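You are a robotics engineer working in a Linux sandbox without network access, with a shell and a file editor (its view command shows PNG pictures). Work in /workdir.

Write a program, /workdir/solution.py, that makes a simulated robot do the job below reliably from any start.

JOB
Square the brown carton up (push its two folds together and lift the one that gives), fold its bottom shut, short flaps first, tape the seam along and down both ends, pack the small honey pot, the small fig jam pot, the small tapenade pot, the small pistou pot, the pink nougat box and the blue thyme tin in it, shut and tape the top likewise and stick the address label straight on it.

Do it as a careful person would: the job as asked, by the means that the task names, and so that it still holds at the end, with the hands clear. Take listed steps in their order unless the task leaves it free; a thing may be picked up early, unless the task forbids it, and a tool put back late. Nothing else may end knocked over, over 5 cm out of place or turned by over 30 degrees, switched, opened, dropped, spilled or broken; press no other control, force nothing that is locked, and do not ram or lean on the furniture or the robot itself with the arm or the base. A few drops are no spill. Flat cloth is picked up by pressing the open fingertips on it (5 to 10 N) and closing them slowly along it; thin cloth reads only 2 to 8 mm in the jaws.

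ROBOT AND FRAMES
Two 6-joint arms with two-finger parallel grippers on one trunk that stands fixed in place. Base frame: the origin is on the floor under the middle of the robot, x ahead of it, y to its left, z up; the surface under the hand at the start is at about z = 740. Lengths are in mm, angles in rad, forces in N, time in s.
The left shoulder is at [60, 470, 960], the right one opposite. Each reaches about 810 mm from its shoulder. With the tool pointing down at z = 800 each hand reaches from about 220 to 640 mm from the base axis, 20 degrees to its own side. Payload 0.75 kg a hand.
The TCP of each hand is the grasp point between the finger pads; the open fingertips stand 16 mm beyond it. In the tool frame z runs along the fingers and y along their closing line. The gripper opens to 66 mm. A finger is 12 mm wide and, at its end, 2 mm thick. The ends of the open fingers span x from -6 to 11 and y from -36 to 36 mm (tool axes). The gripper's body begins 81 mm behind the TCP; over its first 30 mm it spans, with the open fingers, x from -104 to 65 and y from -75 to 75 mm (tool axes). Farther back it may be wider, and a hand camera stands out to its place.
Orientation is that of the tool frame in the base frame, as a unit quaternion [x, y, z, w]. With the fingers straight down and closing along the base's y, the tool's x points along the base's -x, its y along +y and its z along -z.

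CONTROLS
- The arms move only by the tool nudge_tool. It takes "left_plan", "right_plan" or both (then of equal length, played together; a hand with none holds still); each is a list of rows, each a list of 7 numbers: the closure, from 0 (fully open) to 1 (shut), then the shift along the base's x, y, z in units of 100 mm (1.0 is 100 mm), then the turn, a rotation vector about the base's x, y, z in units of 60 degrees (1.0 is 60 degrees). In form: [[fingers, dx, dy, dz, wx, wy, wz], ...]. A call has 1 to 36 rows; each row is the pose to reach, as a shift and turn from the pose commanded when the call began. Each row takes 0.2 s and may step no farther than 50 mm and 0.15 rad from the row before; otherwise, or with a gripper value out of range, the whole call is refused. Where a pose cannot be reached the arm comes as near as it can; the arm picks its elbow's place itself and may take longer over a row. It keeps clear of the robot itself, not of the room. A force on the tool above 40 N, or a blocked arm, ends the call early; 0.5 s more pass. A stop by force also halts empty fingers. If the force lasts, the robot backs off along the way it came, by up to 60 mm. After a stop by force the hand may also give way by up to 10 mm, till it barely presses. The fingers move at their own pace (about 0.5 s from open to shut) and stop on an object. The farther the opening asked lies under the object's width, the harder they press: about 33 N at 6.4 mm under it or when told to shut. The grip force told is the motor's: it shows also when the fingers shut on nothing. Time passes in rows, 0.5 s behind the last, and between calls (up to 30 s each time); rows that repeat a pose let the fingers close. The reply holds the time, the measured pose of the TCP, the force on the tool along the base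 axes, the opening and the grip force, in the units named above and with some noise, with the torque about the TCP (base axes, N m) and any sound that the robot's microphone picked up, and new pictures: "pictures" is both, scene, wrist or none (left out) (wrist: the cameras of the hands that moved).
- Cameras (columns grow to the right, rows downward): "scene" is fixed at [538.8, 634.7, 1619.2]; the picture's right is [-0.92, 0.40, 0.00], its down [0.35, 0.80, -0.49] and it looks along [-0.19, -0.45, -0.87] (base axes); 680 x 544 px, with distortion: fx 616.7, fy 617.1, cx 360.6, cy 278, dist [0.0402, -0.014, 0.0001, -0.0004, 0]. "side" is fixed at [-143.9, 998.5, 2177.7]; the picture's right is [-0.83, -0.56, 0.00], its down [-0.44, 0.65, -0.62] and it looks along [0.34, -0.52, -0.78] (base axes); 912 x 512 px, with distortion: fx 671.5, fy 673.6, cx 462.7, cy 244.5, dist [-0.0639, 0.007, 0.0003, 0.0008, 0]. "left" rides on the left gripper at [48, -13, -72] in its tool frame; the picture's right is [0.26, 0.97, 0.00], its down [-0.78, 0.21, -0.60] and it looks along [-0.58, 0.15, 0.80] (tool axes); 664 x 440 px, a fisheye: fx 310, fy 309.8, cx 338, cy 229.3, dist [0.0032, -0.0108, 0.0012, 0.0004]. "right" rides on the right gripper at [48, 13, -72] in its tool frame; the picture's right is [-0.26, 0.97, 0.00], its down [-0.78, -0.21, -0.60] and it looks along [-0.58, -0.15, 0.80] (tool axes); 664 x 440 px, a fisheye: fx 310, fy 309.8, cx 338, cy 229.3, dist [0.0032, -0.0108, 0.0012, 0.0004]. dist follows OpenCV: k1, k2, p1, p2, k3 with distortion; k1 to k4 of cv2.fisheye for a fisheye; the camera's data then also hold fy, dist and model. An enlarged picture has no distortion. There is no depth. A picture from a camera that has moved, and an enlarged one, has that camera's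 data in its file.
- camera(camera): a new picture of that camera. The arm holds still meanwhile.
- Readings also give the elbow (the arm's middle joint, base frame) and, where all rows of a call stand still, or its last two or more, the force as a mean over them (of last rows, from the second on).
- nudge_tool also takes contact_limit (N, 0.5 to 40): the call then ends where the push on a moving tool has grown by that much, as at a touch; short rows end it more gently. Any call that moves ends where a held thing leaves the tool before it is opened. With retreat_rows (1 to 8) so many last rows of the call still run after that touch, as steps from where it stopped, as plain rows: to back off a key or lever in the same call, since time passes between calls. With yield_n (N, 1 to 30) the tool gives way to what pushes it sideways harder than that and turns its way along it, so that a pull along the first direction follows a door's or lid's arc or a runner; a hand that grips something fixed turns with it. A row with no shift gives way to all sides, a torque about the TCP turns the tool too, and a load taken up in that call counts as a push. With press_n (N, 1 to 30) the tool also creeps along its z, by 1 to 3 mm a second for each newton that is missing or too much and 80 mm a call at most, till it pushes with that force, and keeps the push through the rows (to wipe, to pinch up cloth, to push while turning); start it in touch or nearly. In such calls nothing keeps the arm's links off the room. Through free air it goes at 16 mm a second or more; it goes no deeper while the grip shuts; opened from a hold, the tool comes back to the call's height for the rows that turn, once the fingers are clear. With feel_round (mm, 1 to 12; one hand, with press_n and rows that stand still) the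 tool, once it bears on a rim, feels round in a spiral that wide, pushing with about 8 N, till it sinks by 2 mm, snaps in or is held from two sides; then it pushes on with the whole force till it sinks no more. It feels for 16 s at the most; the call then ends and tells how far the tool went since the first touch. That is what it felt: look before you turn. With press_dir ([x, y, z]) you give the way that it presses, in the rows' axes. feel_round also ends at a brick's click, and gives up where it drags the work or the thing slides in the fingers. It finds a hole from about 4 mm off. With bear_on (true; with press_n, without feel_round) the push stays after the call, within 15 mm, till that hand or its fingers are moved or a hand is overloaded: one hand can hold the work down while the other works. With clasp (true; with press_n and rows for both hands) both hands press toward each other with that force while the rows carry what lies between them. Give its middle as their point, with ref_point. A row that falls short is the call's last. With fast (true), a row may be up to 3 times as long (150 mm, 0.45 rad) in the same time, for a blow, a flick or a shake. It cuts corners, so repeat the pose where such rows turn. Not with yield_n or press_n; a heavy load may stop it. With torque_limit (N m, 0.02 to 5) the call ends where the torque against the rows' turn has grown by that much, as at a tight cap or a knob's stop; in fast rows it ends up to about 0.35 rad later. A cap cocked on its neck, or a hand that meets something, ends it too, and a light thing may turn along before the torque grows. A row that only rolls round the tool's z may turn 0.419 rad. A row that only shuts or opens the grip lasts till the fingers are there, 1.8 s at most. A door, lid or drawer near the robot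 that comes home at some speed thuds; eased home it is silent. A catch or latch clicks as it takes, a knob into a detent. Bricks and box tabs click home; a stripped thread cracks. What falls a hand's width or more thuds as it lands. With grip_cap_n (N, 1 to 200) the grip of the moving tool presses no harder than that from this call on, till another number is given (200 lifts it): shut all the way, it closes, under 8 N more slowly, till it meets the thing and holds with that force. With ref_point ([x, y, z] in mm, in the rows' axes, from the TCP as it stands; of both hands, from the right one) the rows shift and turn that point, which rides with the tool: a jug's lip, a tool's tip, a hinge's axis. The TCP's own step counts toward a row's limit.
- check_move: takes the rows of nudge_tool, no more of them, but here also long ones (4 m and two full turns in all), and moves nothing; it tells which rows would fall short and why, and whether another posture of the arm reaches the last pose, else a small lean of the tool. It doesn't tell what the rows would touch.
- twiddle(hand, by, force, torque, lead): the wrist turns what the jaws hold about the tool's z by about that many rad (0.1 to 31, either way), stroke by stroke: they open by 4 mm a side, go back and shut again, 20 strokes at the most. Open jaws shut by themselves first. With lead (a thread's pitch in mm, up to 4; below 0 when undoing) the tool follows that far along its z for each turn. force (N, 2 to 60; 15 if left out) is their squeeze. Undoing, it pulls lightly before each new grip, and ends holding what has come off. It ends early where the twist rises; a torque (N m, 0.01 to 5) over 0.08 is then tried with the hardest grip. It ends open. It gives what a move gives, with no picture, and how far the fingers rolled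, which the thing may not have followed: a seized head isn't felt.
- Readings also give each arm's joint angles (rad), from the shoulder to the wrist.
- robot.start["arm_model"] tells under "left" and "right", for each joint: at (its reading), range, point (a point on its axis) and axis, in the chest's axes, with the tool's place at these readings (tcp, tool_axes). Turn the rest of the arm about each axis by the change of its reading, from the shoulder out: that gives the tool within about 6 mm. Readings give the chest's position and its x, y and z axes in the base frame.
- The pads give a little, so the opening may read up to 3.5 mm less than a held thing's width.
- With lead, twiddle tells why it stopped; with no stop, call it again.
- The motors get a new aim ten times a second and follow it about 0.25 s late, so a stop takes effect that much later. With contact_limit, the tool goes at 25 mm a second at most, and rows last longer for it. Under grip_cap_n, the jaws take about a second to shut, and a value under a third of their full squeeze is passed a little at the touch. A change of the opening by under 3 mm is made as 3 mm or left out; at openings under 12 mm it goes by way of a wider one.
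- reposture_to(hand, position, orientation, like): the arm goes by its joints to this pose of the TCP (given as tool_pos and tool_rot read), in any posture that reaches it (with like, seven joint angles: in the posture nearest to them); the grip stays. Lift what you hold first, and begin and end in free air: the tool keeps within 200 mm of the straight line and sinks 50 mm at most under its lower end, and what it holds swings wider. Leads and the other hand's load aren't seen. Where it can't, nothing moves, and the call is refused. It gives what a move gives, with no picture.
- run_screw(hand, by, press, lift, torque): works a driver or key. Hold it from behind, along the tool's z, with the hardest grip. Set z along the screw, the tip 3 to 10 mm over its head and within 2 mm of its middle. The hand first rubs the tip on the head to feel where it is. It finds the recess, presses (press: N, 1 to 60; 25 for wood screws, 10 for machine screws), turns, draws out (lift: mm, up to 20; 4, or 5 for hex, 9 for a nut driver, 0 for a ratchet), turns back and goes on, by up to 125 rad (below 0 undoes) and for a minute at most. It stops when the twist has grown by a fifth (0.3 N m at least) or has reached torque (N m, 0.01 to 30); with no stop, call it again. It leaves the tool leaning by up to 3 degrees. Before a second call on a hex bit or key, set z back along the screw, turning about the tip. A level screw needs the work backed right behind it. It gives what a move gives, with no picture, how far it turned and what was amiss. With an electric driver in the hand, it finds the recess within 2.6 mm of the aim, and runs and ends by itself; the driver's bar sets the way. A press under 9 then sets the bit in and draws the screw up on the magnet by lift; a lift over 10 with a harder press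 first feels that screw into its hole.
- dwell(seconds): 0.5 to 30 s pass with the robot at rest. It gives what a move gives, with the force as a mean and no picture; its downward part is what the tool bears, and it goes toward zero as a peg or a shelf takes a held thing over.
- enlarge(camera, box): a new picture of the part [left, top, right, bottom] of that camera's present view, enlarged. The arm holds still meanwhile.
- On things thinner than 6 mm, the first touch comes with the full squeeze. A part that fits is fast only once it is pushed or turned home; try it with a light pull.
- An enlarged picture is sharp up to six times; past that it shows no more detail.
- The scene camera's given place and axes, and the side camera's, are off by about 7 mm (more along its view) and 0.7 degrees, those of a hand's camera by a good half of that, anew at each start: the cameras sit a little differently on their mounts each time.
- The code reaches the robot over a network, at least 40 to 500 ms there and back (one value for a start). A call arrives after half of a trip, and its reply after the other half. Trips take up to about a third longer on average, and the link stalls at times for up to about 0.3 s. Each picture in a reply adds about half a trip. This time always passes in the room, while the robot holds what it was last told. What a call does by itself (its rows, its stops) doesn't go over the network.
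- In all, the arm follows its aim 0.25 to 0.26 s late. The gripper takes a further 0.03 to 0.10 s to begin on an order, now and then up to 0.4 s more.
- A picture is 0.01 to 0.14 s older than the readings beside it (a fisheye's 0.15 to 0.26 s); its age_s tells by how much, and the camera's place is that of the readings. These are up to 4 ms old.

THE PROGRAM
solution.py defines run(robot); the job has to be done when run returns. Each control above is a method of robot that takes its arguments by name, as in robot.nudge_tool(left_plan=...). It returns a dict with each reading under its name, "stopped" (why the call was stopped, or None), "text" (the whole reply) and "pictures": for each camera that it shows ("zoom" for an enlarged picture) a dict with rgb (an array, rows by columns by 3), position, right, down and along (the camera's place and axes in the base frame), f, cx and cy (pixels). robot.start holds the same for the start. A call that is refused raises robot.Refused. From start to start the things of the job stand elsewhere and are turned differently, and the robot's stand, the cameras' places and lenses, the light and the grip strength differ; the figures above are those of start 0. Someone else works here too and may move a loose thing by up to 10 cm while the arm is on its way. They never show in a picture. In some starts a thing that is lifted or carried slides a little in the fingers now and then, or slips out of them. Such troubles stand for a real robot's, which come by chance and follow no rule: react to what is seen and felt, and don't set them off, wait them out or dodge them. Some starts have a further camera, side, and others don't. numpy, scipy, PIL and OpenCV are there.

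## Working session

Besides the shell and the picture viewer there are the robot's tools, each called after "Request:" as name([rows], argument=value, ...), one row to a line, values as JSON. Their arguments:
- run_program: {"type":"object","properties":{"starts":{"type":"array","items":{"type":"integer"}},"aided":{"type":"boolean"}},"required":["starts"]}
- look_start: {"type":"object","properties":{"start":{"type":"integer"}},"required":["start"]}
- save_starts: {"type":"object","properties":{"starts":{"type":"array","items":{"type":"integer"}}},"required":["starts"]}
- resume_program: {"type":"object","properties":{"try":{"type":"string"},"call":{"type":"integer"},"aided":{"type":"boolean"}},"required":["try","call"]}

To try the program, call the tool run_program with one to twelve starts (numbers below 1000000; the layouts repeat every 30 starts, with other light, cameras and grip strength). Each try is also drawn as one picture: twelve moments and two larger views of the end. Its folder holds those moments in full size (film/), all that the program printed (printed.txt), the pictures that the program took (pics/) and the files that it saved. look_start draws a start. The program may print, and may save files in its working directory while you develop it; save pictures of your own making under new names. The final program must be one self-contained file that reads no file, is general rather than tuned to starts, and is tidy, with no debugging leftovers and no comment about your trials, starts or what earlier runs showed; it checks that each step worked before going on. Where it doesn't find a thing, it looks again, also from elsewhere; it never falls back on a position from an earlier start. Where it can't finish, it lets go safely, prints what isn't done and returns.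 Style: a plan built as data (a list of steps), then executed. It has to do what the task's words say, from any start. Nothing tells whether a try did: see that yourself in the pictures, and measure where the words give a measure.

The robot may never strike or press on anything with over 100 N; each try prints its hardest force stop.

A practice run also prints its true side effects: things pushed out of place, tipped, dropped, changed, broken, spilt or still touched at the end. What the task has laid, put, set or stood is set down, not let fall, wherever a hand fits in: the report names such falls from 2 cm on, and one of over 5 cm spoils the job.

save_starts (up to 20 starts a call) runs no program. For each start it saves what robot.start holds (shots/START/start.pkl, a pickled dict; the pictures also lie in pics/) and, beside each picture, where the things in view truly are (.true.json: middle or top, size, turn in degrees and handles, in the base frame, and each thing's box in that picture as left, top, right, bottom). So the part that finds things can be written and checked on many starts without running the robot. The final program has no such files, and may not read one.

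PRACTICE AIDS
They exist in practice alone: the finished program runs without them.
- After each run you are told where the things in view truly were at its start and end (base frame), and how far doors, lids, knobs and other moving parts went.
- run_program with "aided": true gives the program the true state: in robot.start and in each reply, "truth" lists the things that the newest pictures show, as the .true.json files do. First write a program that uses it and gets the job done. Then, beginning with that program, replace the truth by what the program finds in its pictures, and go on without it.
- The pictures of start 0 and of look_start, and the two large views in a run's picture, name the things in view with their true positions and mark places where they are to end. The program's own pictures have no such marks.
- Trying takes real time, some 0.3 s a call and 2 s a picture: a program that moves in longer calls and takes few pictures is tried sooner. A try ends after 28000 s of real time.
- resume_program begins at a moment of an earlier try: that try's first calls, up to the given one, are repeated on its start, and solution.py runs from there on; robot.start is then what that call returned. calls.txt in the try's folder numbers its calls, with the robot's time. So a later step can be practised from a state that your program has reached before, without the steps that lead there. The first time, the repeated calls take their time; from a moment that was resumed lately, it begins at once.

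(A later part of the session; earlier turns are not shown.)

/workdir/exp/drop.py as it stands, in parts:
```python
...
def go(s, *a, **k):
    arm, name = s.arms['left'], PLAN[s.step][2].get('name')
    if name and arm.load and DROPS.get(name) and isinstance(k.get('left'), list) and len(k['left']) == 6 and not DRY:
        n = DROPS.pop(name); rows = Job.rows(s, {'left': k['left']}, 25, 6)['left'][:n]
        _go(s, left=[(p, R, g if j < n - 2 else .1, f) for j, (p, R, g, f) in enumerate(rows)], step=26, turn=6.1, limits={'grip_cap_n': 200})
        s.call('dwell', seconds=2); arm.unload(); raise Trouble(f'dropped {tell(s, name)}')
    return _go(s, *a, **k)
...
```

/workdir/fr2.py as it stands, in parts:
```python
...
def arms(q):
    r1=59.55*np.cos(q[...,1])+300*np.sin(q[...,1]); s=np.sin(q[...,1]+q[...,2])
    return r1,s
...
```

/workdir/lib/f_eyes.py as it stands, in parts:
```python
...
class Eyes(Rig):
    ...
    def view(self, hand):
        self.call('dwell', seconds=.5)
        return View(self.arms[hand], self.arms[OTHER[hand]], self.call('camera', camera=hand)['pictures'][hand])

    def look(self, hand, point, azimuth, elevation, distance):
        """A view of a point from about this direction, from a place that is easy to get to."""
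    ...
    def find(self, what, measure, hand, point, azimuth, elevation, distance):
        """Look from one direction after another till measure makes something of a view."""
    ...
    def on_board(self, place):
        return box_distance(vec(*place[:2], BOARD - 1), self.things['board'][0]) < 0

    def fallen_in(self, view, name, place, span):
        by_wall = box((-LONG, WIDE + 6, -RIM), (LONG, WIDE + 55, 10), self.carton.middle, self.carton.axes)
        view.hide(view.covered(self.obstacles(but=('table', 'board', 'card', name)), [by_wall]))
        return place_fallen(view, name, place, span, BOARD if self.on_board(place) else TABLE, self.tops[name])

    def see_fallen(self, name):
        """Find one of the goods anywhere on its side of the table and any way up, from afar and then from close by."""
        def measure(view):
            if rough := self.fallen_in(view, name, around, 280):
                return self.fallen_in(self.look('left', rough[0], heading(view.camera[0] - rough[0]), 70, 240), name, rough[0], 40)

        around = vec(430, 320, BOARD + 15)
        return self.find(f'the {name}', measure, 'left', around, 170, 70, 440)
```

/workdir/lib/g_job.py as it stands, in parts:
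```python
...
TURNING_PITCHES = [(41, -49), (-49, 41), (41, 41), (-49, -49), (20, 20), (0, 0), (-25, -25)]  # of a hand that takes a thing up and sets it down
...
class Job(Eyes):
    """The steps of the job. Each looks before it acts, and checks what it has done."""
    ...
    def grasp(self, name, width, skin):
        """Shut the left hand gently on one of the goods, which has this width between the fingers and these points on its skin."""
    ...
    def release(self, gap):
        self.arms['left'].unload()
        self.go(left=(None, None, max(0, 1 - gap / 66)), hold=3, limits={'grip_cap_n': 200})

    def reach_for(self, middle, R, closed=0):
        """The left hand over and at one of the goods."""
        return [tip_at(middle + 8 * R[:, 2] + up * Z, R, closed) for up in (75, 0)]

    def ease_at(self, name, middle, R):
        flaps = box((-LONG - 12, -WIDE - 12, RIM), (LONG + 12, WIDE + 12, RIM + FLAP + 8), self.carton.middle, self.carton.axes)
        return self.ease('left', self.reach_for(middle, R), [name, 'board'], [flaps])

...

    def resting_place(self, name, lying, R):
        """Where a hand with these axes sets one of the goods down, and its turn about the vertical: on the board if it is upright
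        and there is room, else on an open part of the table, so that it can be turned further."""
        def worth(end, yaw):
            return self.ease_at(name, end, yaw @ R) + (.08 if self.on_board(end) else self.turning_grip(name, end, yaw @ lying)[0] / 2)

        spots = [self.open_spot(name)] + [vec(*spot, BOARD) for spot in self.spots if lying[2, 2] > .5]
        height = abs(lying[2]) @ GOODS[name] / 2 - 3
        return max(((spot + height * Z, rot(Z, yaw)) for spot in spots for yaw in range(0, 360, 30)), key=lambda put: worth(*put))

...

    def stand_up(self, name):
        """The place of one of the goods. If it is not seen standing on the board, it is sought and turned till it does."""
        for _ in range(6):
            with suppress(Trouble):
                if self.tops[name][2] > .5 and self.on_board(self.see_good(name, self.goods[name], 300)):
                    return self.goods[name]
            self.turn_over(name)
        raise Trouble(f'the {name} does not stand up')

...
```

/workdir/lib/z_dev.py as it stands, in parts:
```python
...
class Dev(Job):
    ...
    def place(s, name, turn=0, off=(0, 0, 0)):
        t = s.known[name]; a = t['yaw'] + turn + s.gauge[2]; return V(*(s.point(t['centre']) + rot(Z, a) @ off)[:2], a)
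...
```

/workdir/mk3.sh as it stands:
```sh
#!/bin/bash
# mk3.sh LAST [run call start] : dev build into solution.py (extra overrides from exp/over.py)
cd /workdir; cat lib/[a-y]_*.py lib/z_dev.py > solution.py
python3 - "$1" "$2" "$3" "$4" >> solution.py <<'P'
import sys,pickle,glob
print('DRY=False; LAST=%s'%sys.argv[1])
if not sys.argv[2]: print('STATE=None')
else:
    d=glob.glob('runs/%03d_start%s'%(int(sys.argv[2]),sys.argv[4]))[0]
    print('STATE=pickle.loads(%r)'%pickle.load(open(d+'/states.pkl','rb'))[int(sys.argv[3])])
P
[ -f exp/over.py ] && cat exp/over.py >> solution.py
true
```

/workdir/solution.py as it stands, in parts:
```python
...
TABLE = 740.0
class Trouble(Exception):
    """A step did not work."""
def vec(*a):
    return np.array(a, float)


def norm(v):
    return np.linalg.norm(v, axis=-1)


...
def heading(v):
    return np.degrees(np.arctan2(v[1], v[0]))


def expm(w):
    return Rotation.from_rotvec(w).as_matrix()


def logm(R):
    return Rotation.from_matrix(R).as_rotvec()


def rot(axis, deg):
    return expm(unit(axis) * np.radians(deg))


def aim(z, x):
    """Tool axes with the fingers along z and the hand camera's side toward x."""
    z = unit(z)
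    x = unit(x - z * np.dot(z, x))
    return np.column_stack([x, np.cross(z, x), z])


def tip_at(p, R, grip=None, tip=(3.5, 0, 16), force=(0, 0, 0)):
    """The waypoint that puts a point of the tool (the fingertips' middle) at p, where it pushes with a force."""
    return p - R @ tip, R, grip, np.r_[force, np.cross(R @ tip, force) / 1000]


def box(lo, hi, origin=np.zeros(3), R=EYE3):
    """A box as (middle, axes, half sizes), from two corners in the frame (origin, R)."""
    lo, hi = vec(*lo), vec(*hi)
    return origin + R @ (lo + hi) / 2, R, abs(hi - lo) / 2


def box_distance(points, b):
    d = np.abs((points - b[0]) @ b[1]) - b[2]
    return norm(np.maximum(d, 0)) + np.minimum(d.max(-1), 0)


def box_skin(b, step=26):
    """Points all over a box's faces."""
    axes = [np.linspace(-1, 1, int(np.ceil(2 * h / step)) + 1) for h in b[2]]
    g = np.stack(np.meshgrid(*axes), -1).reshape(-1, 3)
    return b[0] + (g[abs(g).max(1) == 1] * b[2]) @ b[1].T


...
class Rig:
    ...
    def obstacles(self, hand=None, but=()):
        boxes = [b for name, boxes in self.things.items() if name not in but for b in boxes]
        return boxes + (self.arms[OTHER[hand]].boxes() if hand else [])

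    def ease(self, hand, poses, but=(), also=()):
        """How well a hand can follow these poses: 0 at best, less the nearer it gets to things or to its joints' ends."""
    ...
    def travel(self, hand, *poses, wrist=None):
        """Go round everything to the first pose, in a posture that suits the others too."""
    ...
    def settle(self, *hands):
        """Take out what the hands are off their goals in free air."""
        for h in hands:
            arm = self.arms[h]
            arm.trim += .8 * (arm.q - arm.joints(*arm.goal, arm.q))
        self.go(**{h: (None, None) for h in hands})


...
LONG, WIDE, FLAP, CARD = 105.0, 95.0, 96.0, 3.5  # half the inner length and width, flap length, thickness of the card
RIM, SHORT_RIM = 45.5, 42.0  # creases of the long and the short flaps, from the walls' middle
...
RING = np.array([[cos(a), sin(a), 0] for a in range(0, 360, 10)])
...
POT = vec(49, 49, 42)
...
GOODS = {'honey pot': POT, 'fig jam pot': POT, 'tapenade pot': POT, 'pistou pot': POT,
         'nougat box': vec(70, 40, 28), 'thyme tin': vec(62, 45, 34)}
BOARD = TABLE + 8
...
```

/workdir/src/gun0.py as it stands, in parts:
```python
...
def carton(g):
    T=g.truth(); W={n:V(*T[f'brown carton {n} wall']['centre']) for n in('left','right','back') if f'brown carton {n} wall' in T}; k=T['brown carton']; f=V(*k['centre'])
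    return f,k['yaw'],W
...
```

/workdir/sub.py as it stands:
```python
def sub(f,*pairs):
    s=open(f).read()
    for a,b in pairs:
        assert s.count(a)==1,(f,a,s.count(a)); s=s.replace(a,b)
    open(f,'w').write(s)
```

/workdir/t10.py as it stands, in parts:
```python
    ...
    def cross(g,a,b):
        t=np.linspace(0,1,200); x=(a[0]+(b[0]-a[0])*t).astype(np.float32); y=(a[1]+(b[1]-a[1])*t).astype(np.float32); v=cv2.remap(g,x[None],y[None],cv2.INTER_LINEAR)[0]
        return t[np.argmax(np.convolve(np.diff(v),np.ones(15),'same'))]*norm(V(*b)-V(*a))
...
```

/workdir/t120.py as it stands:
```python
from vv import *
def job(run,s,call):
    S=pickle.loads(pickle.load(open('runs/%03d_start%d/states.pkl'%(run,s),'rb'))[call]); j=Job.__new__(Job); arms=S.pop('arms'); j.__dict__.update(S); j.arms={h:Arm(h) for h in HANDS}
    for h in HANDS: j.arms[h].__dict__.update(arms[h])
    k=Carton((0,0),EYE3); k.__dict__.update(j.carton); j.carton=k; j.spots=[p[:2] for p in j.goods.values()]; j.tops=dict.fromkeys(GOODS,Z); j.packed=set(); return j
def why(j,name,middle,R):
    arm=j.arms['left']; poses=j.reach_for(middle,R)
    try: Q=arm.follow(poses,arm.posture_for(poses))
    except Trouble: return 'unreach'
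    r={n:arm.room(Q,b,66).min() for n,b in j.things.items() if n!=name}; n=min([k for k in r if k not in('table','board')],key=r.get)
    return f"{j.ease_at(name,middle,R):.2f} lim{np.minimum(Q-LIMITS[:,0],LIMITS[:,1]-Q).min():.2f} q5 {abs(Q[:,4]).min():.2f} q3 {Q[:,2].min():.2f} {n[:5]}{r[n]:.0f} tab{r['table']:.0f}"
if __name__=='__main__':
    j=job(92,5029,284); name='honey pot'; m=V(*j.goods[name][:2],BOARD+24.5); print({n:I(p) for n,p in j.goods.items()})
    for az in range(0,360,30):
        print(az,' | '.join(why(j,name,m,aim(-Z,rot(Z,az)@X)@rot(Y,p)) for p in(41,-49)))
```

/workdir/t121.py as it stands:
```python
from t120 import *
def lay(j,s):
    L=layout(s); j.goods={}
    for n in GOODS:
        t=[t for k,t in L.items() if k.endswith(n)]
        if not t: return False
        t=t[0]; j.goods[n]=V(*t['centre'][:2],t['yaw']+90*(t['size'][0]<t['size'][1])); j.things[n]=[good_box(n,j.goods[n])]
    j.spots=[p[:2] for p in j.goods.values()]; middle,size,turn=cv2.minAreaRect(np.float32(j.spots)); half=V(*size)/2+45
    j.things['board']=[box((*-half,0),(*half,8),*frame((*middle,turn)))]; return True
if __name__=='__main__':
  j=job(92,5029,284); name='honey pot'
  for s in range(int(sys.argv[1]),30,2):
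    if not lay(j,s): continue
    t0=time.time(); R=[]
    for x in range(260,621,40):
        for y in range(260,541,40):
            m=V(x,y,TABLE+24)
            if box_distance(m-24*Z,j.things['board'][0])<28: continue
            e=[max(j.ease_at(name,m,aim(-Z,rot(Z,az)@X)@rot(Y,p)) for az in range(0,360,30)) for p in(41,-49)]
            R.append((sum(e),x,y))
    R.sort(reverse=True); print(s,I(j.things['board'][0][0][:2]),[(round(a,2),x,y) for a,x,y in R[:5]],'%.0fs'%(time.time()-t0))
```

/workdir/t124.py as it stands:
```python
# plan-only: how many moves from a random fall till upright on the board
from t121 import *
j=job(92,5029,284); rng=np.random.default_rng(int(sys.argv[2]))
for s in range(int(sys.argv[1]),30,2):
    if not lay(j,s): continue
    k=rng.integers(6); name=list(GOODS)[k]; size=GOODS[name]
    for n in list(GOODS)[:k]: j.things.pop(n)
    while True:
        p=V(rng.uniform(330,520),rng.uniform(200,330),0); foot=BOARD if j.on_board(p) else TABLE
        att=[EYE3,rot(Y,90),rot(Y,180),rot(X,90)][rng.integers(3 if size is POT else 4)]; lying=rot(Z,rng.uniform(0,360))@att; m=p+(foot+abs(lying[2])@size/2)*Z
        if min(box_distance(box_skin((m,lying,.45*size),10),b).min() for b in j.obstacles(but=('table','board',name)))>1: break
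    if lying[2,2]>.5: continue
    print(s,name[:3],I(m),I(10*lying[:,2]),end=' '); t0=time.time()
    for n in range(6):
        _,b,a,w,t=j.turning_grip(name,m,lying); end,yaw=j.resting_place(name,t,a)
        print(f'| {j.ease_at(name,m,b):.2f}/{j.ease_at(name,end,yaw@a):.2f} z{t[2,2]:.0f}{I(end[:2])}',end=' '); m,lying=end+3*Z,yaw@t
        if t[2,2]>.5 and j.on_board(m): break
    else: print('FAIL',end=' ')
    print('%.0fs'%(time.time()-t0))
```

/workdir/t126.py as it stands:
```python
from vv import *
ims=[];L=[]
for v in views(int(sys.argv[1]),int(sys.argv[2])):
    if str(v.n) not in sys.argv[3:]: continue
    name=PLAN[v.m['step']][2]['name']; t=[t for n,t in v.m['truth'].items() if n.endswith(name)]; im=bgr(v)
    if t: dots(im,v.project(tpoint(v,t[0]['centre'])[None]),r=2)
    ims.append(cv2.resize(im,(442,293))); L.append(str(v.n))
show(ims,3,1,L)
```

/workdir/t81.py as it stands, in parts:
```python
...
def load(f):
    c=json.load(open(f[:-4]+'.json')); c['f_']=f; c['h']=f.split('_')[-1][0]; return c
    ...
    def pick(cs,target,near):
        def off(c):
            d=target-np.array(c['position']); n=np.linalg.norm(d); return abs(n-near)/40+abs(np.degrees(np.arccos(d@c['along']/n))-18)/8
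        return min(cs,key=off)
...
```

```bash
cd /workdir && export OMP_NUM_THREADS=1 && cp old/solution101.py solution.py && python3 - <<'E'
from sub import sub
s=open('lib/g_job.py').read(); a=s.index("    def reach_for("); b=s.index("    def stand_up(")
s=s[:a]+'''    def reach_for(self, middle, R):
        """The left hand before and at one of the goods."""
        return [tip_at(middle + 8 * R[:, 2] + back, R) for back in (25 * Z - 60 * R[:, 2], 0)]

    def carrying(self, middle, before, end, after):
        """The left hand's way with one of the goods, from where it takes it up to where it sets it down."""
        (above, down), (over, put), turn = self.reach_for(middle, before), self.reach_for(end, after), logm(after @ before.T)
        return [down, above, *[(above[0] + t * (over[0] - above[0]) + 25 * Z, expm(t * turn) @ before) for t in np.linspace(0, 1, 7)], over, put]

    def ease_with(self, name, way):
        """How well the open left hand follows a way to or with one of the goods, keeping well off the carton's flaps."""
        flaps = box((-LONG - 12, -WIDE - 12, RIM), (LONG + 12, WIDE + 12, RIM + FLAP + 8), self.carton.middle, self.carton.axes)
        return self.ease('left', [(*w[:2], 0) for w in way], [name, 'board'], [flaps])

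    def turning_grip(self, name, middle, lying):
        """The best grip to turn one of the goods toward upright, or just to move it if there is no room for that:
        its worth, the hand's axes as it takes it up and as it sets it down, the width between the fingers, and the thing's new axes."""
        size, picks = GOODS[name], []
        for turn, k, side in product(range(0, 90, 15) if size is POT and abs(lying[2, 2]) > .5 else [0], range(3), (1, -1)):
            axes = rot(Z, turn) @ lying
            for pitches in TURNING_PITCHES * int(size[k] < 50 and abs(axes[2, k]) < .5):
                before, after = (aim(-Z, side * np.cross(axes[:, k], Z)) @ rot(Y, pitch) for pitch in pitches)
                turned = after @ before.T @ axes
                gain = .06 * turned[2, 2] - .03 * abs(turned[2, 1]) * (size is not POT) - abs(pitches[1]) / 10000
                picks.append((self.ease_with(name, self.reach_for(middle, before)) + gain, before, after, size[k], turned))
        return max(picks, key=lambda pick: pick[0])

    def resting_place(self, name, middle, before, after, turned):
        """Where such a grip sets one of the goods down, and its turn about the vertical: on the board if it is upright then,
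        else on the part of the table where the hand can lean in the most ways, so that it can be turned further."""
        def free(spots, *but):
            return list(spots[np.min([box_distance(spots, b) for b in self.obstacles(but=('table', name, *but))], 0) > 42])

        def ways(spot):
            return sum(self.ease_with(name, self.reach_for(spot, aim(-Z, out) @ rot(Y, pitch))) > -.02 for out in RING[::3] for pitch in (41, 0, -49))

        def worth(end, yaw):
            further = .08 if self.on_board(end) else self.turning_grip(name, end, yaw @ turned)[0] / 2
            return self.ease_with(name, self.carrying(middle, before, end, yaw @ after)[1:]) + further

        height = abs(turned[2]) @ GOODS[name] / 2 - 3
        spots = sorted(free(np.array([vec(x, y, TABLE + height) for x in range(350, 591, 30) for y in range(270, 541, 30)])), key=ways)[-2:]
        if turned[2, 2] > .5:
            spots += free(np.array([vec(*spot, BOARD + height) for spot in self.spots]), 'board')
        return max(((spot, rot(Z, yaw)) for spot in spots for yaw in range(0, 360, 30)), key=lambda put: worth(*put))

    def turn_over(self, name):
        """Move one of the goods from where it lies to a better place, turning it toward upright on the way."""
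        arm, size, seen = self.arms['left'], GOODS[name], self.see_fallen(name)
        for _ in range(3):
            middle, lying = seen
            self.things[name], self.tops[name] = [(middle, lying, size / 2)], lying[:, 2]
            _, before, after, width, turned = self.turning_grip(name, middle, lying)
            end, yaw = self.resting_place(name, middle, before, after, turned)
            self.travel('left', *[(*w[:2], 0) for w in self.carrying(middle, before, end, yaw @ after)[1:]])
            self.settle('left')
            seen = self.fallen_in(self.view('left'), name, middle, 40) or seen
            if norm(seen[0] - middle) < 15 and abs(np.diag(seen[1].T @ lying))[2 * (size is POT):].min() > .97:
                break
        else:
            raise Trouble(f'it is not clear how the {name} lies')
        way = self.carrying(seen[0], before, end, yaw @ after)
        self.go(left=way[1::-1], step=8)
        self.grasp(name, width, box_skin((seen[0], lying, .45 * size), 15))
        try:
            self.go(left=way[1:-1], step=20)
            self.settle('left')
            self.go(left=way[-1], step=8)
        except Trouble:
            if arm.load:
                self.go(left=way[np.argmin([norm(w[0] - arm.goal[0]) for w in way])::-1], step=15)
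            raise
        finally:
            self.release(66)
        self.goods[name], self.things[name], self.tops[name] = end * [1, 1, 0], [(end, yaw @ turned, size / 2)], yaw @ turned[:, 2]
        self.go(left=way[-2], step=15)

'''+s[b:]
open('lib/g_job.py','w').write(s)
s=open('lib/f_eyes.py').read(); k=s.index("    def see_fallen(")
open('lib/f_eyes.py','w').write(s[:k]+'''    def see_fallen(self, name):
        """Find one of the goods any way up: at its last known place, else anywhere on its side of the table."""
        def close_by(place, azimuth):
            return self.fallen_in(self.look('left', vec(*place[:2], BOARD + 15), azimuth, 70, 240), name, place, 40)

        def from_afar(view):
            if rough := self.fallen_in(view, name, around, 280):
                return close_by(rough[0], heading(view.camera[0] - rough[0]))

        around = vec(430, 320, BOARD + 15)
        return close_by(self.goods[name], 160) or self.find(f'the {name}', from_afar, 'left', around, 170, 70, 440)
''')
s=open('exp/drop.py').read(); k=s.index('def resting_place')
open('exp/drop.py','w').write(s[:k]+'''def resting_place(s, name, m, b, a, t):
    r = Job.resting_place(s, name, m, b, a, t); print(f'grip{I(10 * b[:, 2])}>{I(10 * (r[1] @ a)[:, 2])} e{s.ease_with(name, s.reach_for(m, b)):.2f}/{s.ease_with(name, s.carrying(m, b, r[0], r[1] @ a)[1:]):.2f}', end=' '); return r
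Dev.resting_place = resting_place
''')
sub('t124.py',("j.resting_place(name,t,a)","j.resting_place(name,m,b,a,t)"),("{j.ease_at(name,m,b):.2f}/{j.ease_at(name,end,yaw@a):.2f}","{j.ease_with(name,j.reach_for(m,b)):.2f}/{j.ease_with(name,j.carrying(m,b,end,yaw@a)[1:]):.2f}"))
E
(python3 t124.py 0 5 > /tmp/a0.txt 2>&1 &); python3 t124.py 1 1 ; sleep 40; cat /tmp/a0.txt
```

```text
1 tap [511,219,764] [9,-3,0] | -0.00/-0.00 z0[530,540] | -0.05/-0.04 z1[563,401] 13s
5 pis [335,298,764] [-10,-2,0] | -0.04/-0.04 z1[541,444] 11s
7 nou [480,239,775] [-10,3,0] | -0.00/-0.00 z0[410,540] | -0.00/-0.00 z1[499,408] 8s
11 hon [383,263,761] [0,0,-10] | -0.00/-0.03 z0[350,540] | -0.00/-0.05 z1[465,363] 21s
13 nou [468,270,760] [10,2,0] | -0.05/-0.00 z0[530,540] | -0.00/-0.00 z0[560,480] | -0.00/-0.00 z1[346,492] 13s
17 tap [473,219,764] [4,-9,0] | -0.04/-0.00 z0[470,540] | -0.00/-0.00 z1[516,375] 21s
19 hon [480,225,761] [0,0,-10] | -0.01/-0.00 z-0[350,540] | -0.04/-0.04 z1[350,510] | -0.00/-0.00 z1[502,315] 32s
21 tap [497,261,764] [10,0,0] | -0.00/-0.00 z0[530,540] | -0.00/-0.00 z1[534,410] 17s
23 fig [453,294,772] [-2,10,0] | -0.00/-0.00 z0[530,540] | -0.00/-0.00 z1[530,540] | -0.00/-0.00 z1[445,290] 32s
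25 thy [371,283,770] [-2,-10,0] | -0.00/-0.00 z0[560,450] | -0.00/-0.00 z0[530,510] | -0.00/-0.00 z1[357,478] 10s
27 nou [359,263,775] [-9,5,0] | -0.00/-0.00 z0[350,360] | -0.00/-0.00 z1[408,474] 9s
29 thy [442,203,771] [9,-5,0] | -0.15/-0.00 z0[500,540] | -0.03/-0.03 z1[518,345] 6s
0 nou [484,267,760] [10,2,0] | -0.00/-0.00 z0[410,540] | -0.00/-0.00 z0[410,540] | -0.00/-0.00 z1[521,449] 9s
6 fig [515,317,764] [6,-8,0] | -0.00/-0.00 z0[590,540] | -0.00/-0.00 z1[494,508] 15s
8 hon [424,288,764] [9,4,0] | -0.04/-0.06 z1[397,388] 14s
10 thy [382,314,765] [0,0,-10] | -0.00/-0.00 z0[500,540] | -0.00/-0.00 z1[391,356] 9s
12 tap [495,230,761] [0,0,-10] | -0.00/-0.01 z-0[560,540] | -0.01/-0.01 z1[337,498] 18s
14 thy [334,292,762] [0,-10,0] | -0.00/-0.00 z0[470,480] | -0.00/-0.00 z1[389,308] 8s
16 hon [413,226,764] [-5,9,0] | -0.23/-0.00 z0[560,540] | -0.00/-0.00 z1[375,471] 17s
18 fig [390,219,761] [0,0,-10] | -0.00/-0.00 z-0[410,540] | -0.01/-0.03 z1[346,368] 20s
20 pis [482,231,764] [-4,9,0] | -0.00/-0.00 z0[440,540] | -0.00/-0.00 z1[548,367] 20s
22 hon [426,266,761] [0,0,-10] | -0.02/-0.02 z-0[590,510] | -0.00/-0.00 z-0[590,540] | -0.01/-0.00 z1[560,540] | -0.00/-0.00 z1[547,390] 31s
26 tap [511,252,764] [9,-4,0] | -0.15/-0.13 z0[410,540] | -0.00/-0.00 z1[511,495] 19s
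28 fig [376,296,772] [-5,-9,0] | -0.00/-0.00 z0[560,540] | -0.00/-0.02 z1[415,289] 16s
```

```bash
cd /workdir && export OMP_NUM_THREADS=1 && (echo SEED=1; cat exp/drop.py) > exp/over.py; ./mk3.sh 21 92 284 5029 && python3 -c "import ast;ast.parse(open('solution.py').read())" && echo ok
```

```text
ok
```

Request:
resume_program(try="092_start5029", call=284, aided=true)

```text
start 5029: the program ran to its end; ended at 1573 s after 458 calls; force stops 0; side effects: pc pistou was dropped, not set down; picture: runs/113_start5029/film.png
truly, at the start (base frame, mm): brown carton middle [421.0, 94.0, 742.0], turned -81.0 degrees; small honey pot middle [502.0, 315.0, 769.0], turned 172.0 degrees; brown carton inside top [382.0, 88.0, 838.0], turned -81.0 degrees; small fig jam pot middle [415.0, 326.0, 769.0], turned 172.0 degrees; small tapenade pot middle [513.0, 396.0, 769.0], turned 172.0 degrees; small pistou pot middle [426.0, 408.0, 769.0], turned 172.0 degrees; pink nougat box middle [524.0, 477.0, 762.0], turned 172.0 degrees; blue thyme tin middle [437.0, 489.0, 765.0], turned 172.0 degrees; address label middle [498.0, -314.0, 815.0], turned -90.0 degrees; brown carton left bottom flap middle [331.0, 91.0, 749.0], turned to 0.0 degrees (shut 90.0, open 0.0); brown carton front bottom flap middle [329.0, 80.0, 742.0], turned to 0.0 degrees (shut 90.0, open 0.0); brown carton back bottom flap middle [358.0, -108.0, 752.0], turned to 0.0 degrees (shut 90.0, open 0.0); brown carton left wall middle [420.0, 104.0, 749.0], turned to 2.0 degrees (shut 90.0, open 0.0); brown carton right bottom flap middle [363.0, -117.0, 745.0], turned to -0.0 degrees (shut 90.0, open 0.0); brown carton back wall middle [450.0, -93.0, 752.0], turned to 178.0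 degrees (shut 90.0, open 0.0); brown carton right wall middle [452.0, -104.0, 745.0], turned to 2.0 degrees (shut 90.0, open 0.0)
truly, at the end (base frame, mm): brown carton middle [398.0, 170.0, 787.0], turned -1.0 degrees; small honey pot middle [466.0, 37.0, 768.0], turned -103.0 degrees; small fig jam pot middle [469.0, 106.0, 768.0], turned 168.0 degrees; small tapenade pot middle [411.0, 41.0, 768.0], turned -163.0 degrees; small pistou pot middle [302.0, 203.0, 764.0], turned -142.0 degrees; pink nougat box middle [524.0, 477.0, 762.0], turned 172.0 degrees; blue thyme tin middle [437.0, 489.0, 765.0], turned 172.0 degrees; address label middle [498.0, -314.0, 815.0], turned -90.0 degrees; brown carton front top flap middle [398.0, 169.0, 881.0], turned to 1.1 degrees (shut 90.0, open 0.0); red tape gun middle [422.0, -450.0, 769.0], turned 1.0 degrees; label feeder middle [526.0, -314.0, 777.0], turned -90.0 degrees; preserves board middle [469.0, 402.0, 744.0], turned 172.0 degrees; brown carton left top flap middle [292.0, 74.0, 877.0], turned to 0.0 degrees (shut 90.0, open 0.0); brown carton right top flap middle [505.0, 73.0, 877.0], turned to 1.1 degrees (shut 90.0, open 0.0); brown carton back top flap middle [400.0, -23.0, 881.0], turned to 0.1 degrees (shut 90.0, open 0.0); brown carton left wall middle [292.0, 74.0, 787.0], turned to 88.7 degrees (shut 90.0, open 0.0)
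truly, parts that move: brown carton left bottom flap turns from 90 (shut) to 0 (open) degrees: 0 at the start, 0 to 89.9 on the way, 89.9 at the end; brown carton front bottom flap turns from 90 (shut) to 0 (open) degrees: 0 at the start, 0 to 90.1 on the way, 90.1 at the end; brown carton back bottom flap turns from 90 (shut) to 0 (open) degrees: 0 at the start, 0 to 90.1 on the way, 90.1 at the end; brown carton left wall turns from 90 (shut) to 0 (open) degrees: 2 at the start, 2 to 88.7 on the way, 88.7 at the end; brown carton right bottom flap turns from 90 (shut) to 0 (open) degrees: -0 at the start, -0 to 89.9 on the way, 89.9 at the end; brown carton back wall turns from 90 (shut) to 0 (open) degrees: 178 at the start, 91.3 to 178 on the way, 91.3 at the end; brown carton right wall turns from 90 (shut) to 0 (open) degrees: 2 at the start, 2 to 88.7 on the way, 88.7 at the end; brown carton front top flap turns from 90 (shut) to 0 (open) degrees: 1.2 at the start, 1.1 to 1.2 on the way, 1.1 at the end
.00/-0.00 <40#341 [0,0,-1][0,-10,0]> -> [349,538,765]t90 [0,-10,0] #348

 TURN [349,538,765]t90 <40#351 [-1,-3,-1][0,-10,0]> grip[0,0,-10]>[0,0,-10] e-0.00/-0.00 <40#356 [-1,-1,-1][0,-10,0]> -> [342,507,765]t90 [0,10,0] #364

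 TURN [342,507,765]t90 <40#367 [-2,-1,-1][0,10,0]> grip[0,-8,-7]>[0,-7,-8] e-0.00/-0.00 <40#371 [-2,2,-1][0,10,0]> -> [350,518,761]t0 [0,0,10] #379
(honey pot err [-5,-1,0] #382) 
 TURN [350,518,761]t0 <40#385 -> <280#388 [-2,-4,8][0,0,10]> <40#391 [-2,0,0][0,0,10]> grip[0,0,-10]>[0,0,-10] e-0.00/-0.00 <40#395 -> -> [502,312,769]t0 [0,0,10] #402
16#422 Could not pack the fig jam pot: dropped [433,250,761]t0.
(fig jam pot unseen #446) (fig jam pot unseen #449) (fig jam pot unseen #452) (fig jam pot unseen #455) (fig jam pot unseen #458) (fig jam pot unseen #461) (fig jam pot unseen #464) (fig jam pot unseen #467) (fig jam pot err [-4,5,0] #470) 
 TURN [433,250,761]t0 <40#473 [0,-1,0][0,0,10]> grip[0,-3,-9]>[0,-3,-9] e-0.00/-0.00 <40#477 [-2,-2,0][0,0,10]> -> [501,315,769]t0 [0,0,10] #484
17#505 Could not pack the tapenade pot: dropped [472,246,761]t0.

 TURN [472,246,761]t0 <40#532 [0,-2,0][0,0,10]> grip[0,-3,-9]>[0,-3,-9] e-0.00/-0.00 <40#536 [-3,-3,0][0,0,10]> -> [501,314,769]t0 [0,0,10] #543
18#563 Could not pack the pistou pot: dropped [302,203,764]t90.
(pistou pot unseen #587) (pistou pot unseen #590) (pistou pot unseen #593) (pistou pot unseen #596) (pistou pot unseen #599) (pistou pot unseen #602) (pistou pot unseen #605) 
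 TURN [302,203,764]t90 <40#609 -> <280#612 [3,-2,8][8,7,0]> <40#615 -> <280#618 -> <280#621 [-3,-3,8][-6,8,0]> <40#624 [-1,-2,0][-6,8,0]> grip[5,-6,-7]>[4,-5,-8] e-0.24/-0.20 <40#630 -> Could not pack the pistou pot: a move was stopped: out of reach.

 TURN [302,203,764]t90 <40#642 -> <280#645 [1,-2,8][-8,-6,0]> <40#648 -> <280#651 -> <280#654 [-2,-2,8][-6,8,0]> <40#657 [0,-1,0][-6,8,0]> grip[5,-6,-7]>[4,-5,-8] e-0.23/-0.20 <40#663 -> Could not pack the pistou pot: a move was stopped: out of reach.

 TURN [302,203,764]t90 <40#677 -> <280#680 [1,-2,8][-6,8,0]> <40#683 -> <280#686 -> <280#689 [-2,-2,8][-6,8,0]> <40#692 [-1,-2,0][-6,8,0]> grip[5,-6,-7]>[4,-5,-8] e-0.24/-0.20 <40#698 -> Could not pack the pistou pot: a move was stopped: out of reach.

 TURN [302,203,764]t90 <40#712 -> <280#715 [3,-3,8][-8,-7,0]> <40#718 -> <280#721 -> <280#724 [-3,-3,8][-6,8,0]> <40#727 [0,-2,0][-6,8,0]> grip[5,-6,-7]>[4,-5,-8] e-0.23/-0.20 <40#733 -> Could not pack the pistou pot: a move was stopped: out of reach.
GAVE UP 18 735
```

```bash
cd /workdir && export OMP_NUM_THREADS=1 && cp old/solution101.py solution.py && cat > t128.py <<'E'
from t121 import *
j=job(92,5029,284); rng=np.random.default_rng(1); R=[]
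for it in range(120):
    lay(j,it%30); k=rng.integers(6); name=list(GOODS)[k]; size=GOODS[name]
    for n in list(GOODS)[:k]: j.things.pop(n)
    while True:
        p=V(rng.uniform(290,520),rng.uniform(185,230),0); foot=BOARD if j.on_board(p) else TABLE
        att=[rot(Y,90),rot(Y,180),rot(X,90)][0 if size is POT else rng.integers(1,3)]; lying=rot(Z,rng.uniform(0,360))@att; m=p+(foot+abs(lying[2])@size/2)*Z
        if 0<min(box_distance(box_skin((m,lying,.5*size),10),b).min() for b in j.obstacles(but=('table','board',name)))<12: break
    def best(leans,slacks,shifts=(0,)):
        e=[]
        for k,side,pitch,lean,slack in product(range(3),(1,-1),(41,20,0,-25,-49),leans,slacks):
            if size[k]<50 and abs(lying[2,k])<.5 and (lean==0 or (size is POT and k!=2)):
                e.append(j.ease_with(name,j.reach_for(m,rot(Z,slack)@aim(-Z,side*np.cross(lying[:,k],Z))@rot(X,lean)@rot(Y,pitch))))
        return max(e)
    R.append([size is POT,best([0],[0]),best([0,22,-22],[0]),best([0],[0,15,-15]),best([0,22,-22],[0,15,-15])])
R=np.array(R)
for pot in(1,0):
    r=R[R[:,0]==pot,1:]; print(pot,len(r),[[round(float((c>t).mean()),2) for t in(-.1,-.17,-.25)] for c in r.T])
E
time python3 t128.py
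```

```text
1 88 [[0.7, 0.8, 0.9], [0.75, 0.89, 1.0], [0.83, 0.92, 1.0], [0.86, 0.94, 1.0]]
0 32 [[0.44, 0.5, 0.59], [0.44, 0.5, 0.59], [0.59, 0.62, 0.81], [0.59, 0.62, 0.81]]
real	1m24.923s
user	1m23.925s
sys	0m0.156s
```

```bash
cd /workdir && export OMP_NUM_THREADS=1 && python3 - <<'E'
from sub import sub
sub('lib/g_job.py',
("""        size, picks = GOODS[name], []
        for turn, k, side in product(range(0, 90, 15) if size is POT and abs(lying[2, 2]) > .5 else [0], range(3), (1, -1)):
""","""        size, picks = GOODS[name], []
        is_round = size is POT and abs(lying[2, 2]) > .5
        for turn, k, side in product(range(0, 90, 15) if is_round else (0, -15, 15), range(3), (1, -1)):
"""),
("""                gain = .06 * turned[2, 2] - .03 * abs(turned[2, 1]) * (size is not POT) - abs(pitches[1]) / 10000
                picks.append((self.ease_with(name, self.reach_for(middle, before)) + gain, before, after, size[k], turned))
""","""                gain = .06 * turned[2, 2] - .03 * abs(turned[2, 1]) * (size is not POT)
                cost = abs(pitches[1]) / 10000 + abs(turn) / 400 * (not is_round)
                picks.append((self.ease_with(name, self.reach_for(middle, before)) + gain - cost, before, after, size[k], turned))
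"""))
E
python3 - <<'E'
import pickle
print([k for k in pickle.load(open('/workdir/runs/113_start5029/states.pkl','rb'))])
E
(echo SEED=1; cat exp/drop.py) > exp/over.py; ./mk3.sh 21 113 563 5029
```

```text
[284, 422, 505, 563, 742.5]
```

Request:
resume_program(try="113_start5029", call=563, aided=true)

```text
start 5029: the program ran to its end; ended at 1556 s after 183 calls; force stops 0; side effects: none; picture: runs/114_start5029/film.png
truly, at the start (base frame, mm): brown carton middle [421.0, 94.0, 742.0], turned -81.0 degrees; small honey pot middle [502.0, 315.0, 769.0], turned 172.0 degrees; brown carton inside top [382.0, 88.0, 838.0], turned -81.0 degrees; small fig jam pot middle [415.0, 326.0, 769.0], turned 172.0 degrees; small tapenade pot middle [513.0, 396.0, 769.0], turned 172.0 degrees; small pistou pot middle [426.0, 408.0, 769.0], turned 172.0 degrees; pink nougat box middle [524.0, 477.0, 762.0], turned 172.0 degrees; blue thyme tin middle [437.0, 489.0, 765.0], turned 172.0 degrees; address label middle [498.0, -314.0, 815.0], turned -90.0 degrees; brown carton left bottom flap middle [331.0, 91.0, 749.0], turned to 0.0 degrees (shut 90.0, open 0.0); brown carton front bottom flap middle [329.0, 80.0, 742.0], turned to 0.0 degrees (shut 90.0, open 0.0); brown carton back bottom flap middle [358.0, -108.0, 752.0], turned to 0.0 degrees (shut 90.0, open 0.0); brown carton left wall middle [420.0, 104.0, 749.0], turned to 2.0 degrees (shut 90.0, open 0.0); brown carton right bottom flap middle [363.0, -117.0, 745.0], turned to -0.0 degrees (shut 90.0, open 0.0); brown carton back wall middle [450.0, -93.0, 752.0], turned to 178.0 degrees (shut 90.0, open 0.0); brown carton right wall middle [452.0, -104.0, 745.0], turned to 2.0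 degrees (shut 90.0, open 0.0)
truly, at the end (base frame, mm): brown carton middle [398.0, 170.0, 787.0], turned -1.0 degrees; small honey pot middle [466.0, 37.0, 768.0], turned -104.0 degrees; brown carton inside top [397.0, 74.0, 748.0], turned -1.0 degrees; small fig jam pot middle [469.0, 106.0, 768.0], turned 168.0 degrees; small tapenade pot middle [412.0, 32.0, 768.0], turned -166.0 degrees; small pistou pot middle [411.0, 109.0, 768.0], turned 81.0 degrees; pink nougat box middle [341.0, 44.0, 761.0], turned -91.0 degrees; blue thyme tin middle [341.0, 102.0, 764.0], turned 88.0 degrees; address label middle [498.0, -314.0, 815.0], turned -90.0 degrees; brown carton front top flap middle [398.0, 169.0, 881.0], turned to 1.1 degrees (shut 90.0, open 0.0); brown carton right top flap middle [505.0, 73.0, 877.0], turned to 1.1 degrees (shut 90.0, open 0.0); brown carton left top flap middle [292.0, 74.0, 877.0], turned to 0.0 degrees (shut 90.0, open 0.0); brown carton back top flap middle [400.0, -23.0, 881.0], turned to 0.1 degrees (shut 90.0, open 0.0); brown carton right wall middle [506.0, 72.0, 787.0], turned to 88.7 degrees (shut 90.0, open 0.0); brown carton left wall middle [292.0, 74.0, 787.0], turned to 88.7 degrees (shut 90.0, open 0.0); brown carton back wall middle [400.0, -23.0, 787.0], turned to 91.3 degrees (shut 90.0, open 0.0)
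truly, parts that move: brown carton left bottom flap turns from 90 (shut) to 0 (open) degrees: 0 at the start, 0 to 89.9 on the way, 89.8 at the end; brown carton front bottom flap turns from 90 (shut) to 0 (open) degrees: 0 at the start, 0 to 90.1 on the way, 90.1 at the end; brown carton back bottom flap turns from 90 (shut) to 0 (open) degrees: 0 at the start, 0 to 90.1 on the way, 90.1 at the end; brown carton left wall turns from 90 (shut) to 0 (open) degrees: 2 at the start, 2 to 88.7 on the way, 88.7 at the end; brown carton right bottom flap turns from 90 (shut) to 0 (open) degrees: -0 at the start, -0 to 89.9 on the way, 89.8 at the end; brown carton back wall turns from 90 (shut) to 0 (open) degrees: 178 at the start, 91.3 to 178 on the way, 91.3 at the end; brown carton right wall turns from 90 (shut) to 0 (open) degrees: 2 at the start, 2 to 88.7 on the way, 88.7 at the end; brown carton front top flap turns from 90 (shut) to 0 (open) degrees: 1.2 at the start, 1.1 to 1.2 on the way, 1.1 at the end
18#563 Could not pack the pistou pot: dropped [352,331,766]t167.
(pistou pot unseen #587) (pistou pot unseen #590) (pistou pot unseen #593) (pistou pot unseen #596) (pistou pot unseen #599) (pistou pot unseen #602) (pistou pot unseen #605) 
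 TURN [352,331,766]t167 <40#609 -> (pistou pot unseen #612) <280#612 [-5,0,3][0,0,-10]> (pistou pot unseen #615) <40#615 [-2,0,-5][0,0,-10]> grip[-4,-7,-7]>[0,7,-8] e-0.00/-0.01 <40#619 -> -> [348,472,765]t90 [0,10,0] #626

 TURN [348,472,765]t90 <40#629 [-2,-1,-1][1,10,0]> grip[1,-7,-7]>[-4,5,-8] e-0.00/-0.00 <40#633 -> -> [429,402,769]t0 [0,0,10] #640
19#660 Could not pack the nougat box: dropped [465,338,762]t0.
20#703 Could not pack the thyme tin: dropped [407,388,765]t0.
21#746 [end] #746 1555s
```

```bash
cd /workdir && export OMP_NUM_THREADS=1 && rm -rf old/lib114 && cp -r lib old/lib114 && (echo SEED=2; cat exp/drop.py) > exp/over.py; ./mk3.sh 21 100 284 6016
```

```text
(no output)
```

Request:
resume_program(try="100_start6016", call=284, aided=true)

```text
start 6016: the program ran to its end; ended at 2265 s after 811 calls; force stops 0; side effects: none; picture: runs/115_start6016/film.png
truly, at the start (base frame, mm): brown carton middle [357.0, 73.0, 742.0], turned -86.0 degrees; small honey pot middle [375.0, 471.0, 769.0], turned -14.0 degrees; brown carton inside top [318.0, 70.0, 838.0], turned -86.0 degrees; small fig jam pot middle [461.0, 449.0, 769.0], turned -14.0 degrees; small tapenade pot middle [355.0, 391.0, 769.0], turned -14.0 degrees; small pistou pot middle [440.0, 369.0, 769.0], turned -14.0 degrees; pink nougat box middle [335.0, 312.0, 762.0], turned -14.0 degrees; blue thyme tin middle [420.0, 290.0, 765.0], turned -14.0 degrees; address label middle [431.0, -306.0, 815.0], turned -84.0 degrees; brown carton left bottom flap middle [267.0, 77.0, 749.0], turned to 0.0 degrees (shut 90.0, open 0.0); brown carton front bottom flap middle [264.0, 66.0, 742.0], turned to 0.0 degrees (shut 90.0, open 0.0); brown carton left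 wall middle [356.0, 83.0, 749.0], turned to 2.0 degrees (shut 90.0, open 0.0); brown carton back bottom flap middle [277.0, -123.0, 752.0], turned to 0.0 degrees (shut 90.0, open 0.0); brown carton back wall middle [370.0, -117.0, 752.0], turned to 178.0 degrees (shut 90.0, open 0.0); brown carton left top flap middle [446.0, 89.0, 749.0], turned to 0.0 degrees (shut 90.0, open 0.0); brown carton front top flap middle [451.0, 79.0, 742.0], turned to 0.0 degrees (shut 90.0, open 0.0)
truly, at the end (base frame, mm): brown carton middle [470.0, 161.0, 787.0], turned -12.0 degrees; small honey pot middle [513.0, 9.0, 768.0], turned 2.0 degrees; small fig jam pot middle [525.0, 81.0, 768.0], turned -68.0 degrees; small tapenade pot middle [454.0, 25.0, 768.0], turned -57.0 degrees; small pistou pot middle [469.0, 100.0, 768.0], turned 73.0 degrees; pink nougat box middle [389.0, 55.0, 761.0], turned 78.0 degrees; blue thyme tin middle [459.0, 446.0, 765.0], turned -15.0 degrees; address label middle [431.0, -306.0, 815.0], turned -84.0 degrees; brown carton front top flap middle [470.0, 160.0, 881.0], turned to 0.8 degrees (shut 90.0, open 0.0); label feeder middle [459.0, -303.0, 777.0], turned -84.0 degrees; preserves board middle [398.0, 380.0, 744.0], turned -14.0 degrees; red tape gun middle [425.0, -450.0, 769.0], turned 1.0 degrees; brown carton left top flap middle [348.0, 88.0, 877.0], turned to 0.0 degrees (shut 90.0, open 0.0); brown carton left wall middle [348.0, 88.0, 787.0], turned to 88.0 degrees (shut 90.0, open 0.0); brown carton back top flap middle [434.0, -30.0, 881.0], turned to 0.2 degrees (shut 90.0, open 0.0); brown carton front bottom flap middle [459.0, 114.0, 742.0], turned to 90.1 degrees (shut 90.0, open 0.0)
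truly, parts that move: brown carton left bottom flap turns from 90 (shut) to 0 (open) degrees: 0 at the start, 0 to 124.6 on the way, 89.8 at the end; brown carton front bottom flap turns from 90 (shut) to 0 (open) degrees: 0 at the start, -2.2 to 90.3 on the way, 90.1 at the end; brown carton left wall turns from 90 (shut) to 0 (open) degrees: 2 at the start, 2 to 135 on the way, 88 at the end; brown carton back bottom flap turns from 90 (shut) to 0 (open) degrees: 0 at the start, -0.2 to 90.3 on the way, 90.1 at the end; brown carton back wall turns from 90 (shut) to 0 (open) degrees: 178 at the start, 45 to 178 on the way, 92 at the end; brown carton left top flap turns from 90 (shut) to 0 (open) degrees: 0 at the start, 0 to 0 on the way, 0 at the end; brown carton front top flap turns from 90 (shut) to 0 (open) degrees: 0 at the start, 0 to 4.7 on the way, 0.8 at the end; brown carton back top flap turns from 90 (shut) to 0 (open) degrees: 0 at the start, -1.3 to 0.5 on the way, 0.2 at the end
N [336,190,754]t0 <40#746 [1,0,0][0,0,10]> grip[8,0,-7]>[4,7,-7] e-0.35/-0.38 <40#752 -> Could not pack the nougat box: the fingers did not get round the nougat box.
(carton off [45,3,-13,-1,1,0,0,-1]) 
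 TURN [350,211,754]t0 <40#767 [1,0,0][0,0,10]> grip[3,0,-9]>[3,1,-9] e-0.06/-0.00 <40#772 -> -> [335,310,762]t0 [0,0,10] #779
20#800 (thyme tin unseen #809) Could not pack the thyme tin: the thyme tin is not where it was.
(thyme tin unseen #826) Could not pack the thyme tin: dropped [411,220,762]t7.

 TURN [411,220,762]t7 <40#845 [1,-1,-5][0,0,10]> grip[-5,-4,-8]>[-5,-4,-8] e-0.01/-0.00 <40#849 [11,8,9][7,7,0]> grip[-6,-5,-7]>[2,6,-8] e-0.00/-0.00 <40#853 -> -> [376,462,779]t90 [0,0,10] #860
(thyme tin unseen #863) (thyme tin unseen #866) (thyme tin unseen #869) (thyme tin unseen #872) (thyme tin unseen #875) (thyme tin unseen #878) (thyme tin unseen #881) 
 TURN [376,462,779]t90 <40#884 -> (thyme tin unseen #887) <280#887 [-16,-18,-14][0,0,-10]> <40#890 -> <280#893 -> (thyme tin unseen #896) <280#896 [-8,-9,-14][0,0,-10]> <40#899 -> <280#902 -> <280#905 -> <280#908 [2,-2,0][3,9,0]> <40#911 [2,-2,0][3,10,0]> grip[-2,-6,-8]>[2,7,-7] e-0.00/-0.00 <40#915 [2,-3,0][3,10,0]> -> [459,446,765]t180 [0,0,10] #922
(thyme tin unseen #925) (thyme tin unseen #928) (thyme tin unseen #931) (thyme tin unseen #934) (thyme tin unseen #937) (thyme tin unseen #940) (thyme tin unseen #943) 
 TURN [459,446,765]t180 <40#946 -> <280#949 -> <280#952 -> <280#955 -> <280#958 [-24,-15,6][10,-3,0]> <40#961 -> <280#964 -> <280#967 -> <280#970 [-23,-13,6][10,-2,0]> <40#973 -> Could not pack the thyme tin: the thyme tin is not to be seen.
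(thyme tin unseen #983) (thyme tin unseen #986) (thyme tin unseen #989) (thyme tin unseen #992) (thyme tin unseen #995) (thyme tin unseen #998) (thyme tin unseen #1001) 
 TURN [459,446,765]t180 <40#1004 -> <280#1007 -> <280#1010 -> <280#1013 -> <280#1016 [-24,-15,6][10,-3,0]> <40#1019 -> <280#1022 -> <280#1025 -> <280#1028 [-22,-12,6][10,-2,0]> <40#1031 -> Could not pack the thyme tin: the thyme tin is not to be seen.
(thyme tin unseen #1041) (thyme tin unseen #1044) (thyme tin unseen #1047) (thyme tin unseen #1050) (thyme tin unseen #1053) (thyme tin unseen #1056) (thyme tin unseen #1059) 
 TURN [459,446,765]t180 <40#1062 -> <280#1065 -> <280#1068 -> <280#1071 -> <280#1074 [-24,-15,6][10,-3,0]> <40#1077 -> <280#1080 -> <280#1083 -> <280#1086 [-22,-12,6][10,-2,0]> <40#1089 -> Could not pack the thyme tin: the thyme tin is not to be seen.
GAVE UP 20 1089
```

```bash
cd /workdir && export OMP_NUM_THREADS=1 && cp old/solution101.py solution.py; sed 's/([a-z ]* unseen #[0-9]*) //g' runs/115_start6016/printed.txt | head -32 | cut -c1-330; python3 t126.py 115 6016 845 849 884 946 961 949
```

```text
15#284 Could not pack the honey pot: the honey pot is not where it was.
Could not pack the honey pot: dropped [503,185,764]t90.
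(nougat box err [3,-9,-1] #335) (thyme tin err [3,-6,0] #335) (pistou pot err [7,-6,0] #341) 
 TURN [503,185,764]t90 <40#344 -> <280#347 -> <280#350 [-2,3,8][10,-1,0]> <40#353 [3,-1,0][-10,0,0]> grip[0,-8,-7]>[3,6,-8] e-0.01/-0.00 <40#357 [2,0,0][10,0,0]> -> [599,502,764]t90 [-9,5,0] #364

 TURN [599,502,764]t90 <40#367 [2,-2,0][-9,5,0]> grip[7,-4,-7]>[3,-6,-8] e-0.00/-0.00 <40#371 [0,-1,0][9,-5,0]> -> [379,472,769]t0 [0,0,10] #379
16#399 #410 STOPPED Could not pack the fig jam pot: a move was stopped: stopped in row 6 (left hand): the held thing left the tool; the commanded pose is now the measured one.
17#440 Could not pack the tapenade pot: the tapenade pot is not where it was.
Could not pack the tapenade pot: dropped [199,397,764]t90.
(nougat box err [2,-7,-2] #491) (thyme tin err [3,-5,-1] #491) 
 TURN [198,396,764]t90 <40#500 -> <280#503 -> <280#506 [489,-295,8][9,5,0]> <280#509 [-21,-253,8][-10,0,0]> <40#512 -> <280#515 [3,0,8][-2,10,0]> <40#518 [2,1,0][10,1,0]> grip[-7,0,-8]>[0,-8,-7] e-0.01/-0.00 <40#522 -> -> [462,458,773]t90 [0,0,10] #529
(thyme tin err [2,-6,-1] #544) 
 TURN [462,458,773]t90 <40#553 [3,-1,0][10,1,0]> grip[-7,-1,-8]>[-3,-7,-7] e-0.03/-0.06 <40#557 [3,-1,0][-10,0,0]> -> [376,476,769]t0 [0,0,10] #564
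18#584 Could not pack the pistou pot: dropped [576,295,765]t90.

 TURN [576,295,765]t90 <40#629 -> <280#632 [-5,-2,8][-10,2,0]> <40#635 [1,-2,0][-10,2,0]> grip[7,-1,-7]>[-5,4,-8] e-0.02/-0.04 <40#639 [-2,-1,0][10,-2,0]> Could not pack the pistou pot: a move was stopped: out of reach.

 TURN [505,343,767]t79 <40#657 [-2,1,6][10,-2,0]> grip[0,0,-10]>[0,0,-10] e-0.00/-0.00 <40#661 -> -> [506,542,765]t90 [-7,7,0] #669

 TURN [506,542,765]t90 <40#672 [3,-4,0][7,-7,0]> grip[-5,5,-8]>[2,7,-7] e-0.03/-0.02 <40#676 [4,-2,0][7,-7,0]> -> [375,463,769]t0 [0,0,10] #683
Could not pack the pistou pot: the pistou pot is not where it was.
19#718 Could not pack the nougat box: dropped [336,190,754]t0.
(nougat box err [-1,1,5] #743) 
 TURN [336,190,754]t0 <40#746 [1,0,0][0,0,10]> grip[8,0,-7]>[4,7,-7] e-0.35/-0.38 <40#752 -> Could not pack the nougat box: the fingers did not get round the nougat box.
(carton off [45,3,-13,-1,1,0,0,-1]) 
 TURN [350,211,754]t0 <40#767 [1,0,0][0,0,10]> grip[3,0,-9]>[3,1,-9] e-0.06/-0.00 <40#772 -> -> [335,310,762]t0 [0,0,10] #779
20#800 Could not pack the thyme tin: the thyme tin is not where it was.
Could not pack the thyme tin: dropped [411,220,762]t7.

 TURN [411,220,762]t7 <40#845 [1,-1,-5][0,0,10]> grip[-5,-4,-8]>[-5,-4,-8] e-0.01/-0.00 <40#849 [11,8,9][7,7,0]> grip[-6,-5,-7]>[2,6,-8] e-0.00/-0.00 <40#853 -> -> [376,462,779]t90 [0,0,10] #860

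 TURN [376,462,779]t90 <40#884 -> <280#887 [-16,-18,-14][0,0,-10]> <40#890 -> <280#893 -> <280#896 [-8,-9,-14][0,0,-10]> <40#899 -> <280#902 -> <280#905 -> <280#908 [2,-2,0][3,9,0]> <40#911 [2,-2,0][3,10,0]> grip[-2,-6,-8]>[2,7,-7] e-0.00/-0.00 <40#915 [2,-3,0][3,10,0]> -> [459,446,765]t180 [0,0,10] #922
```

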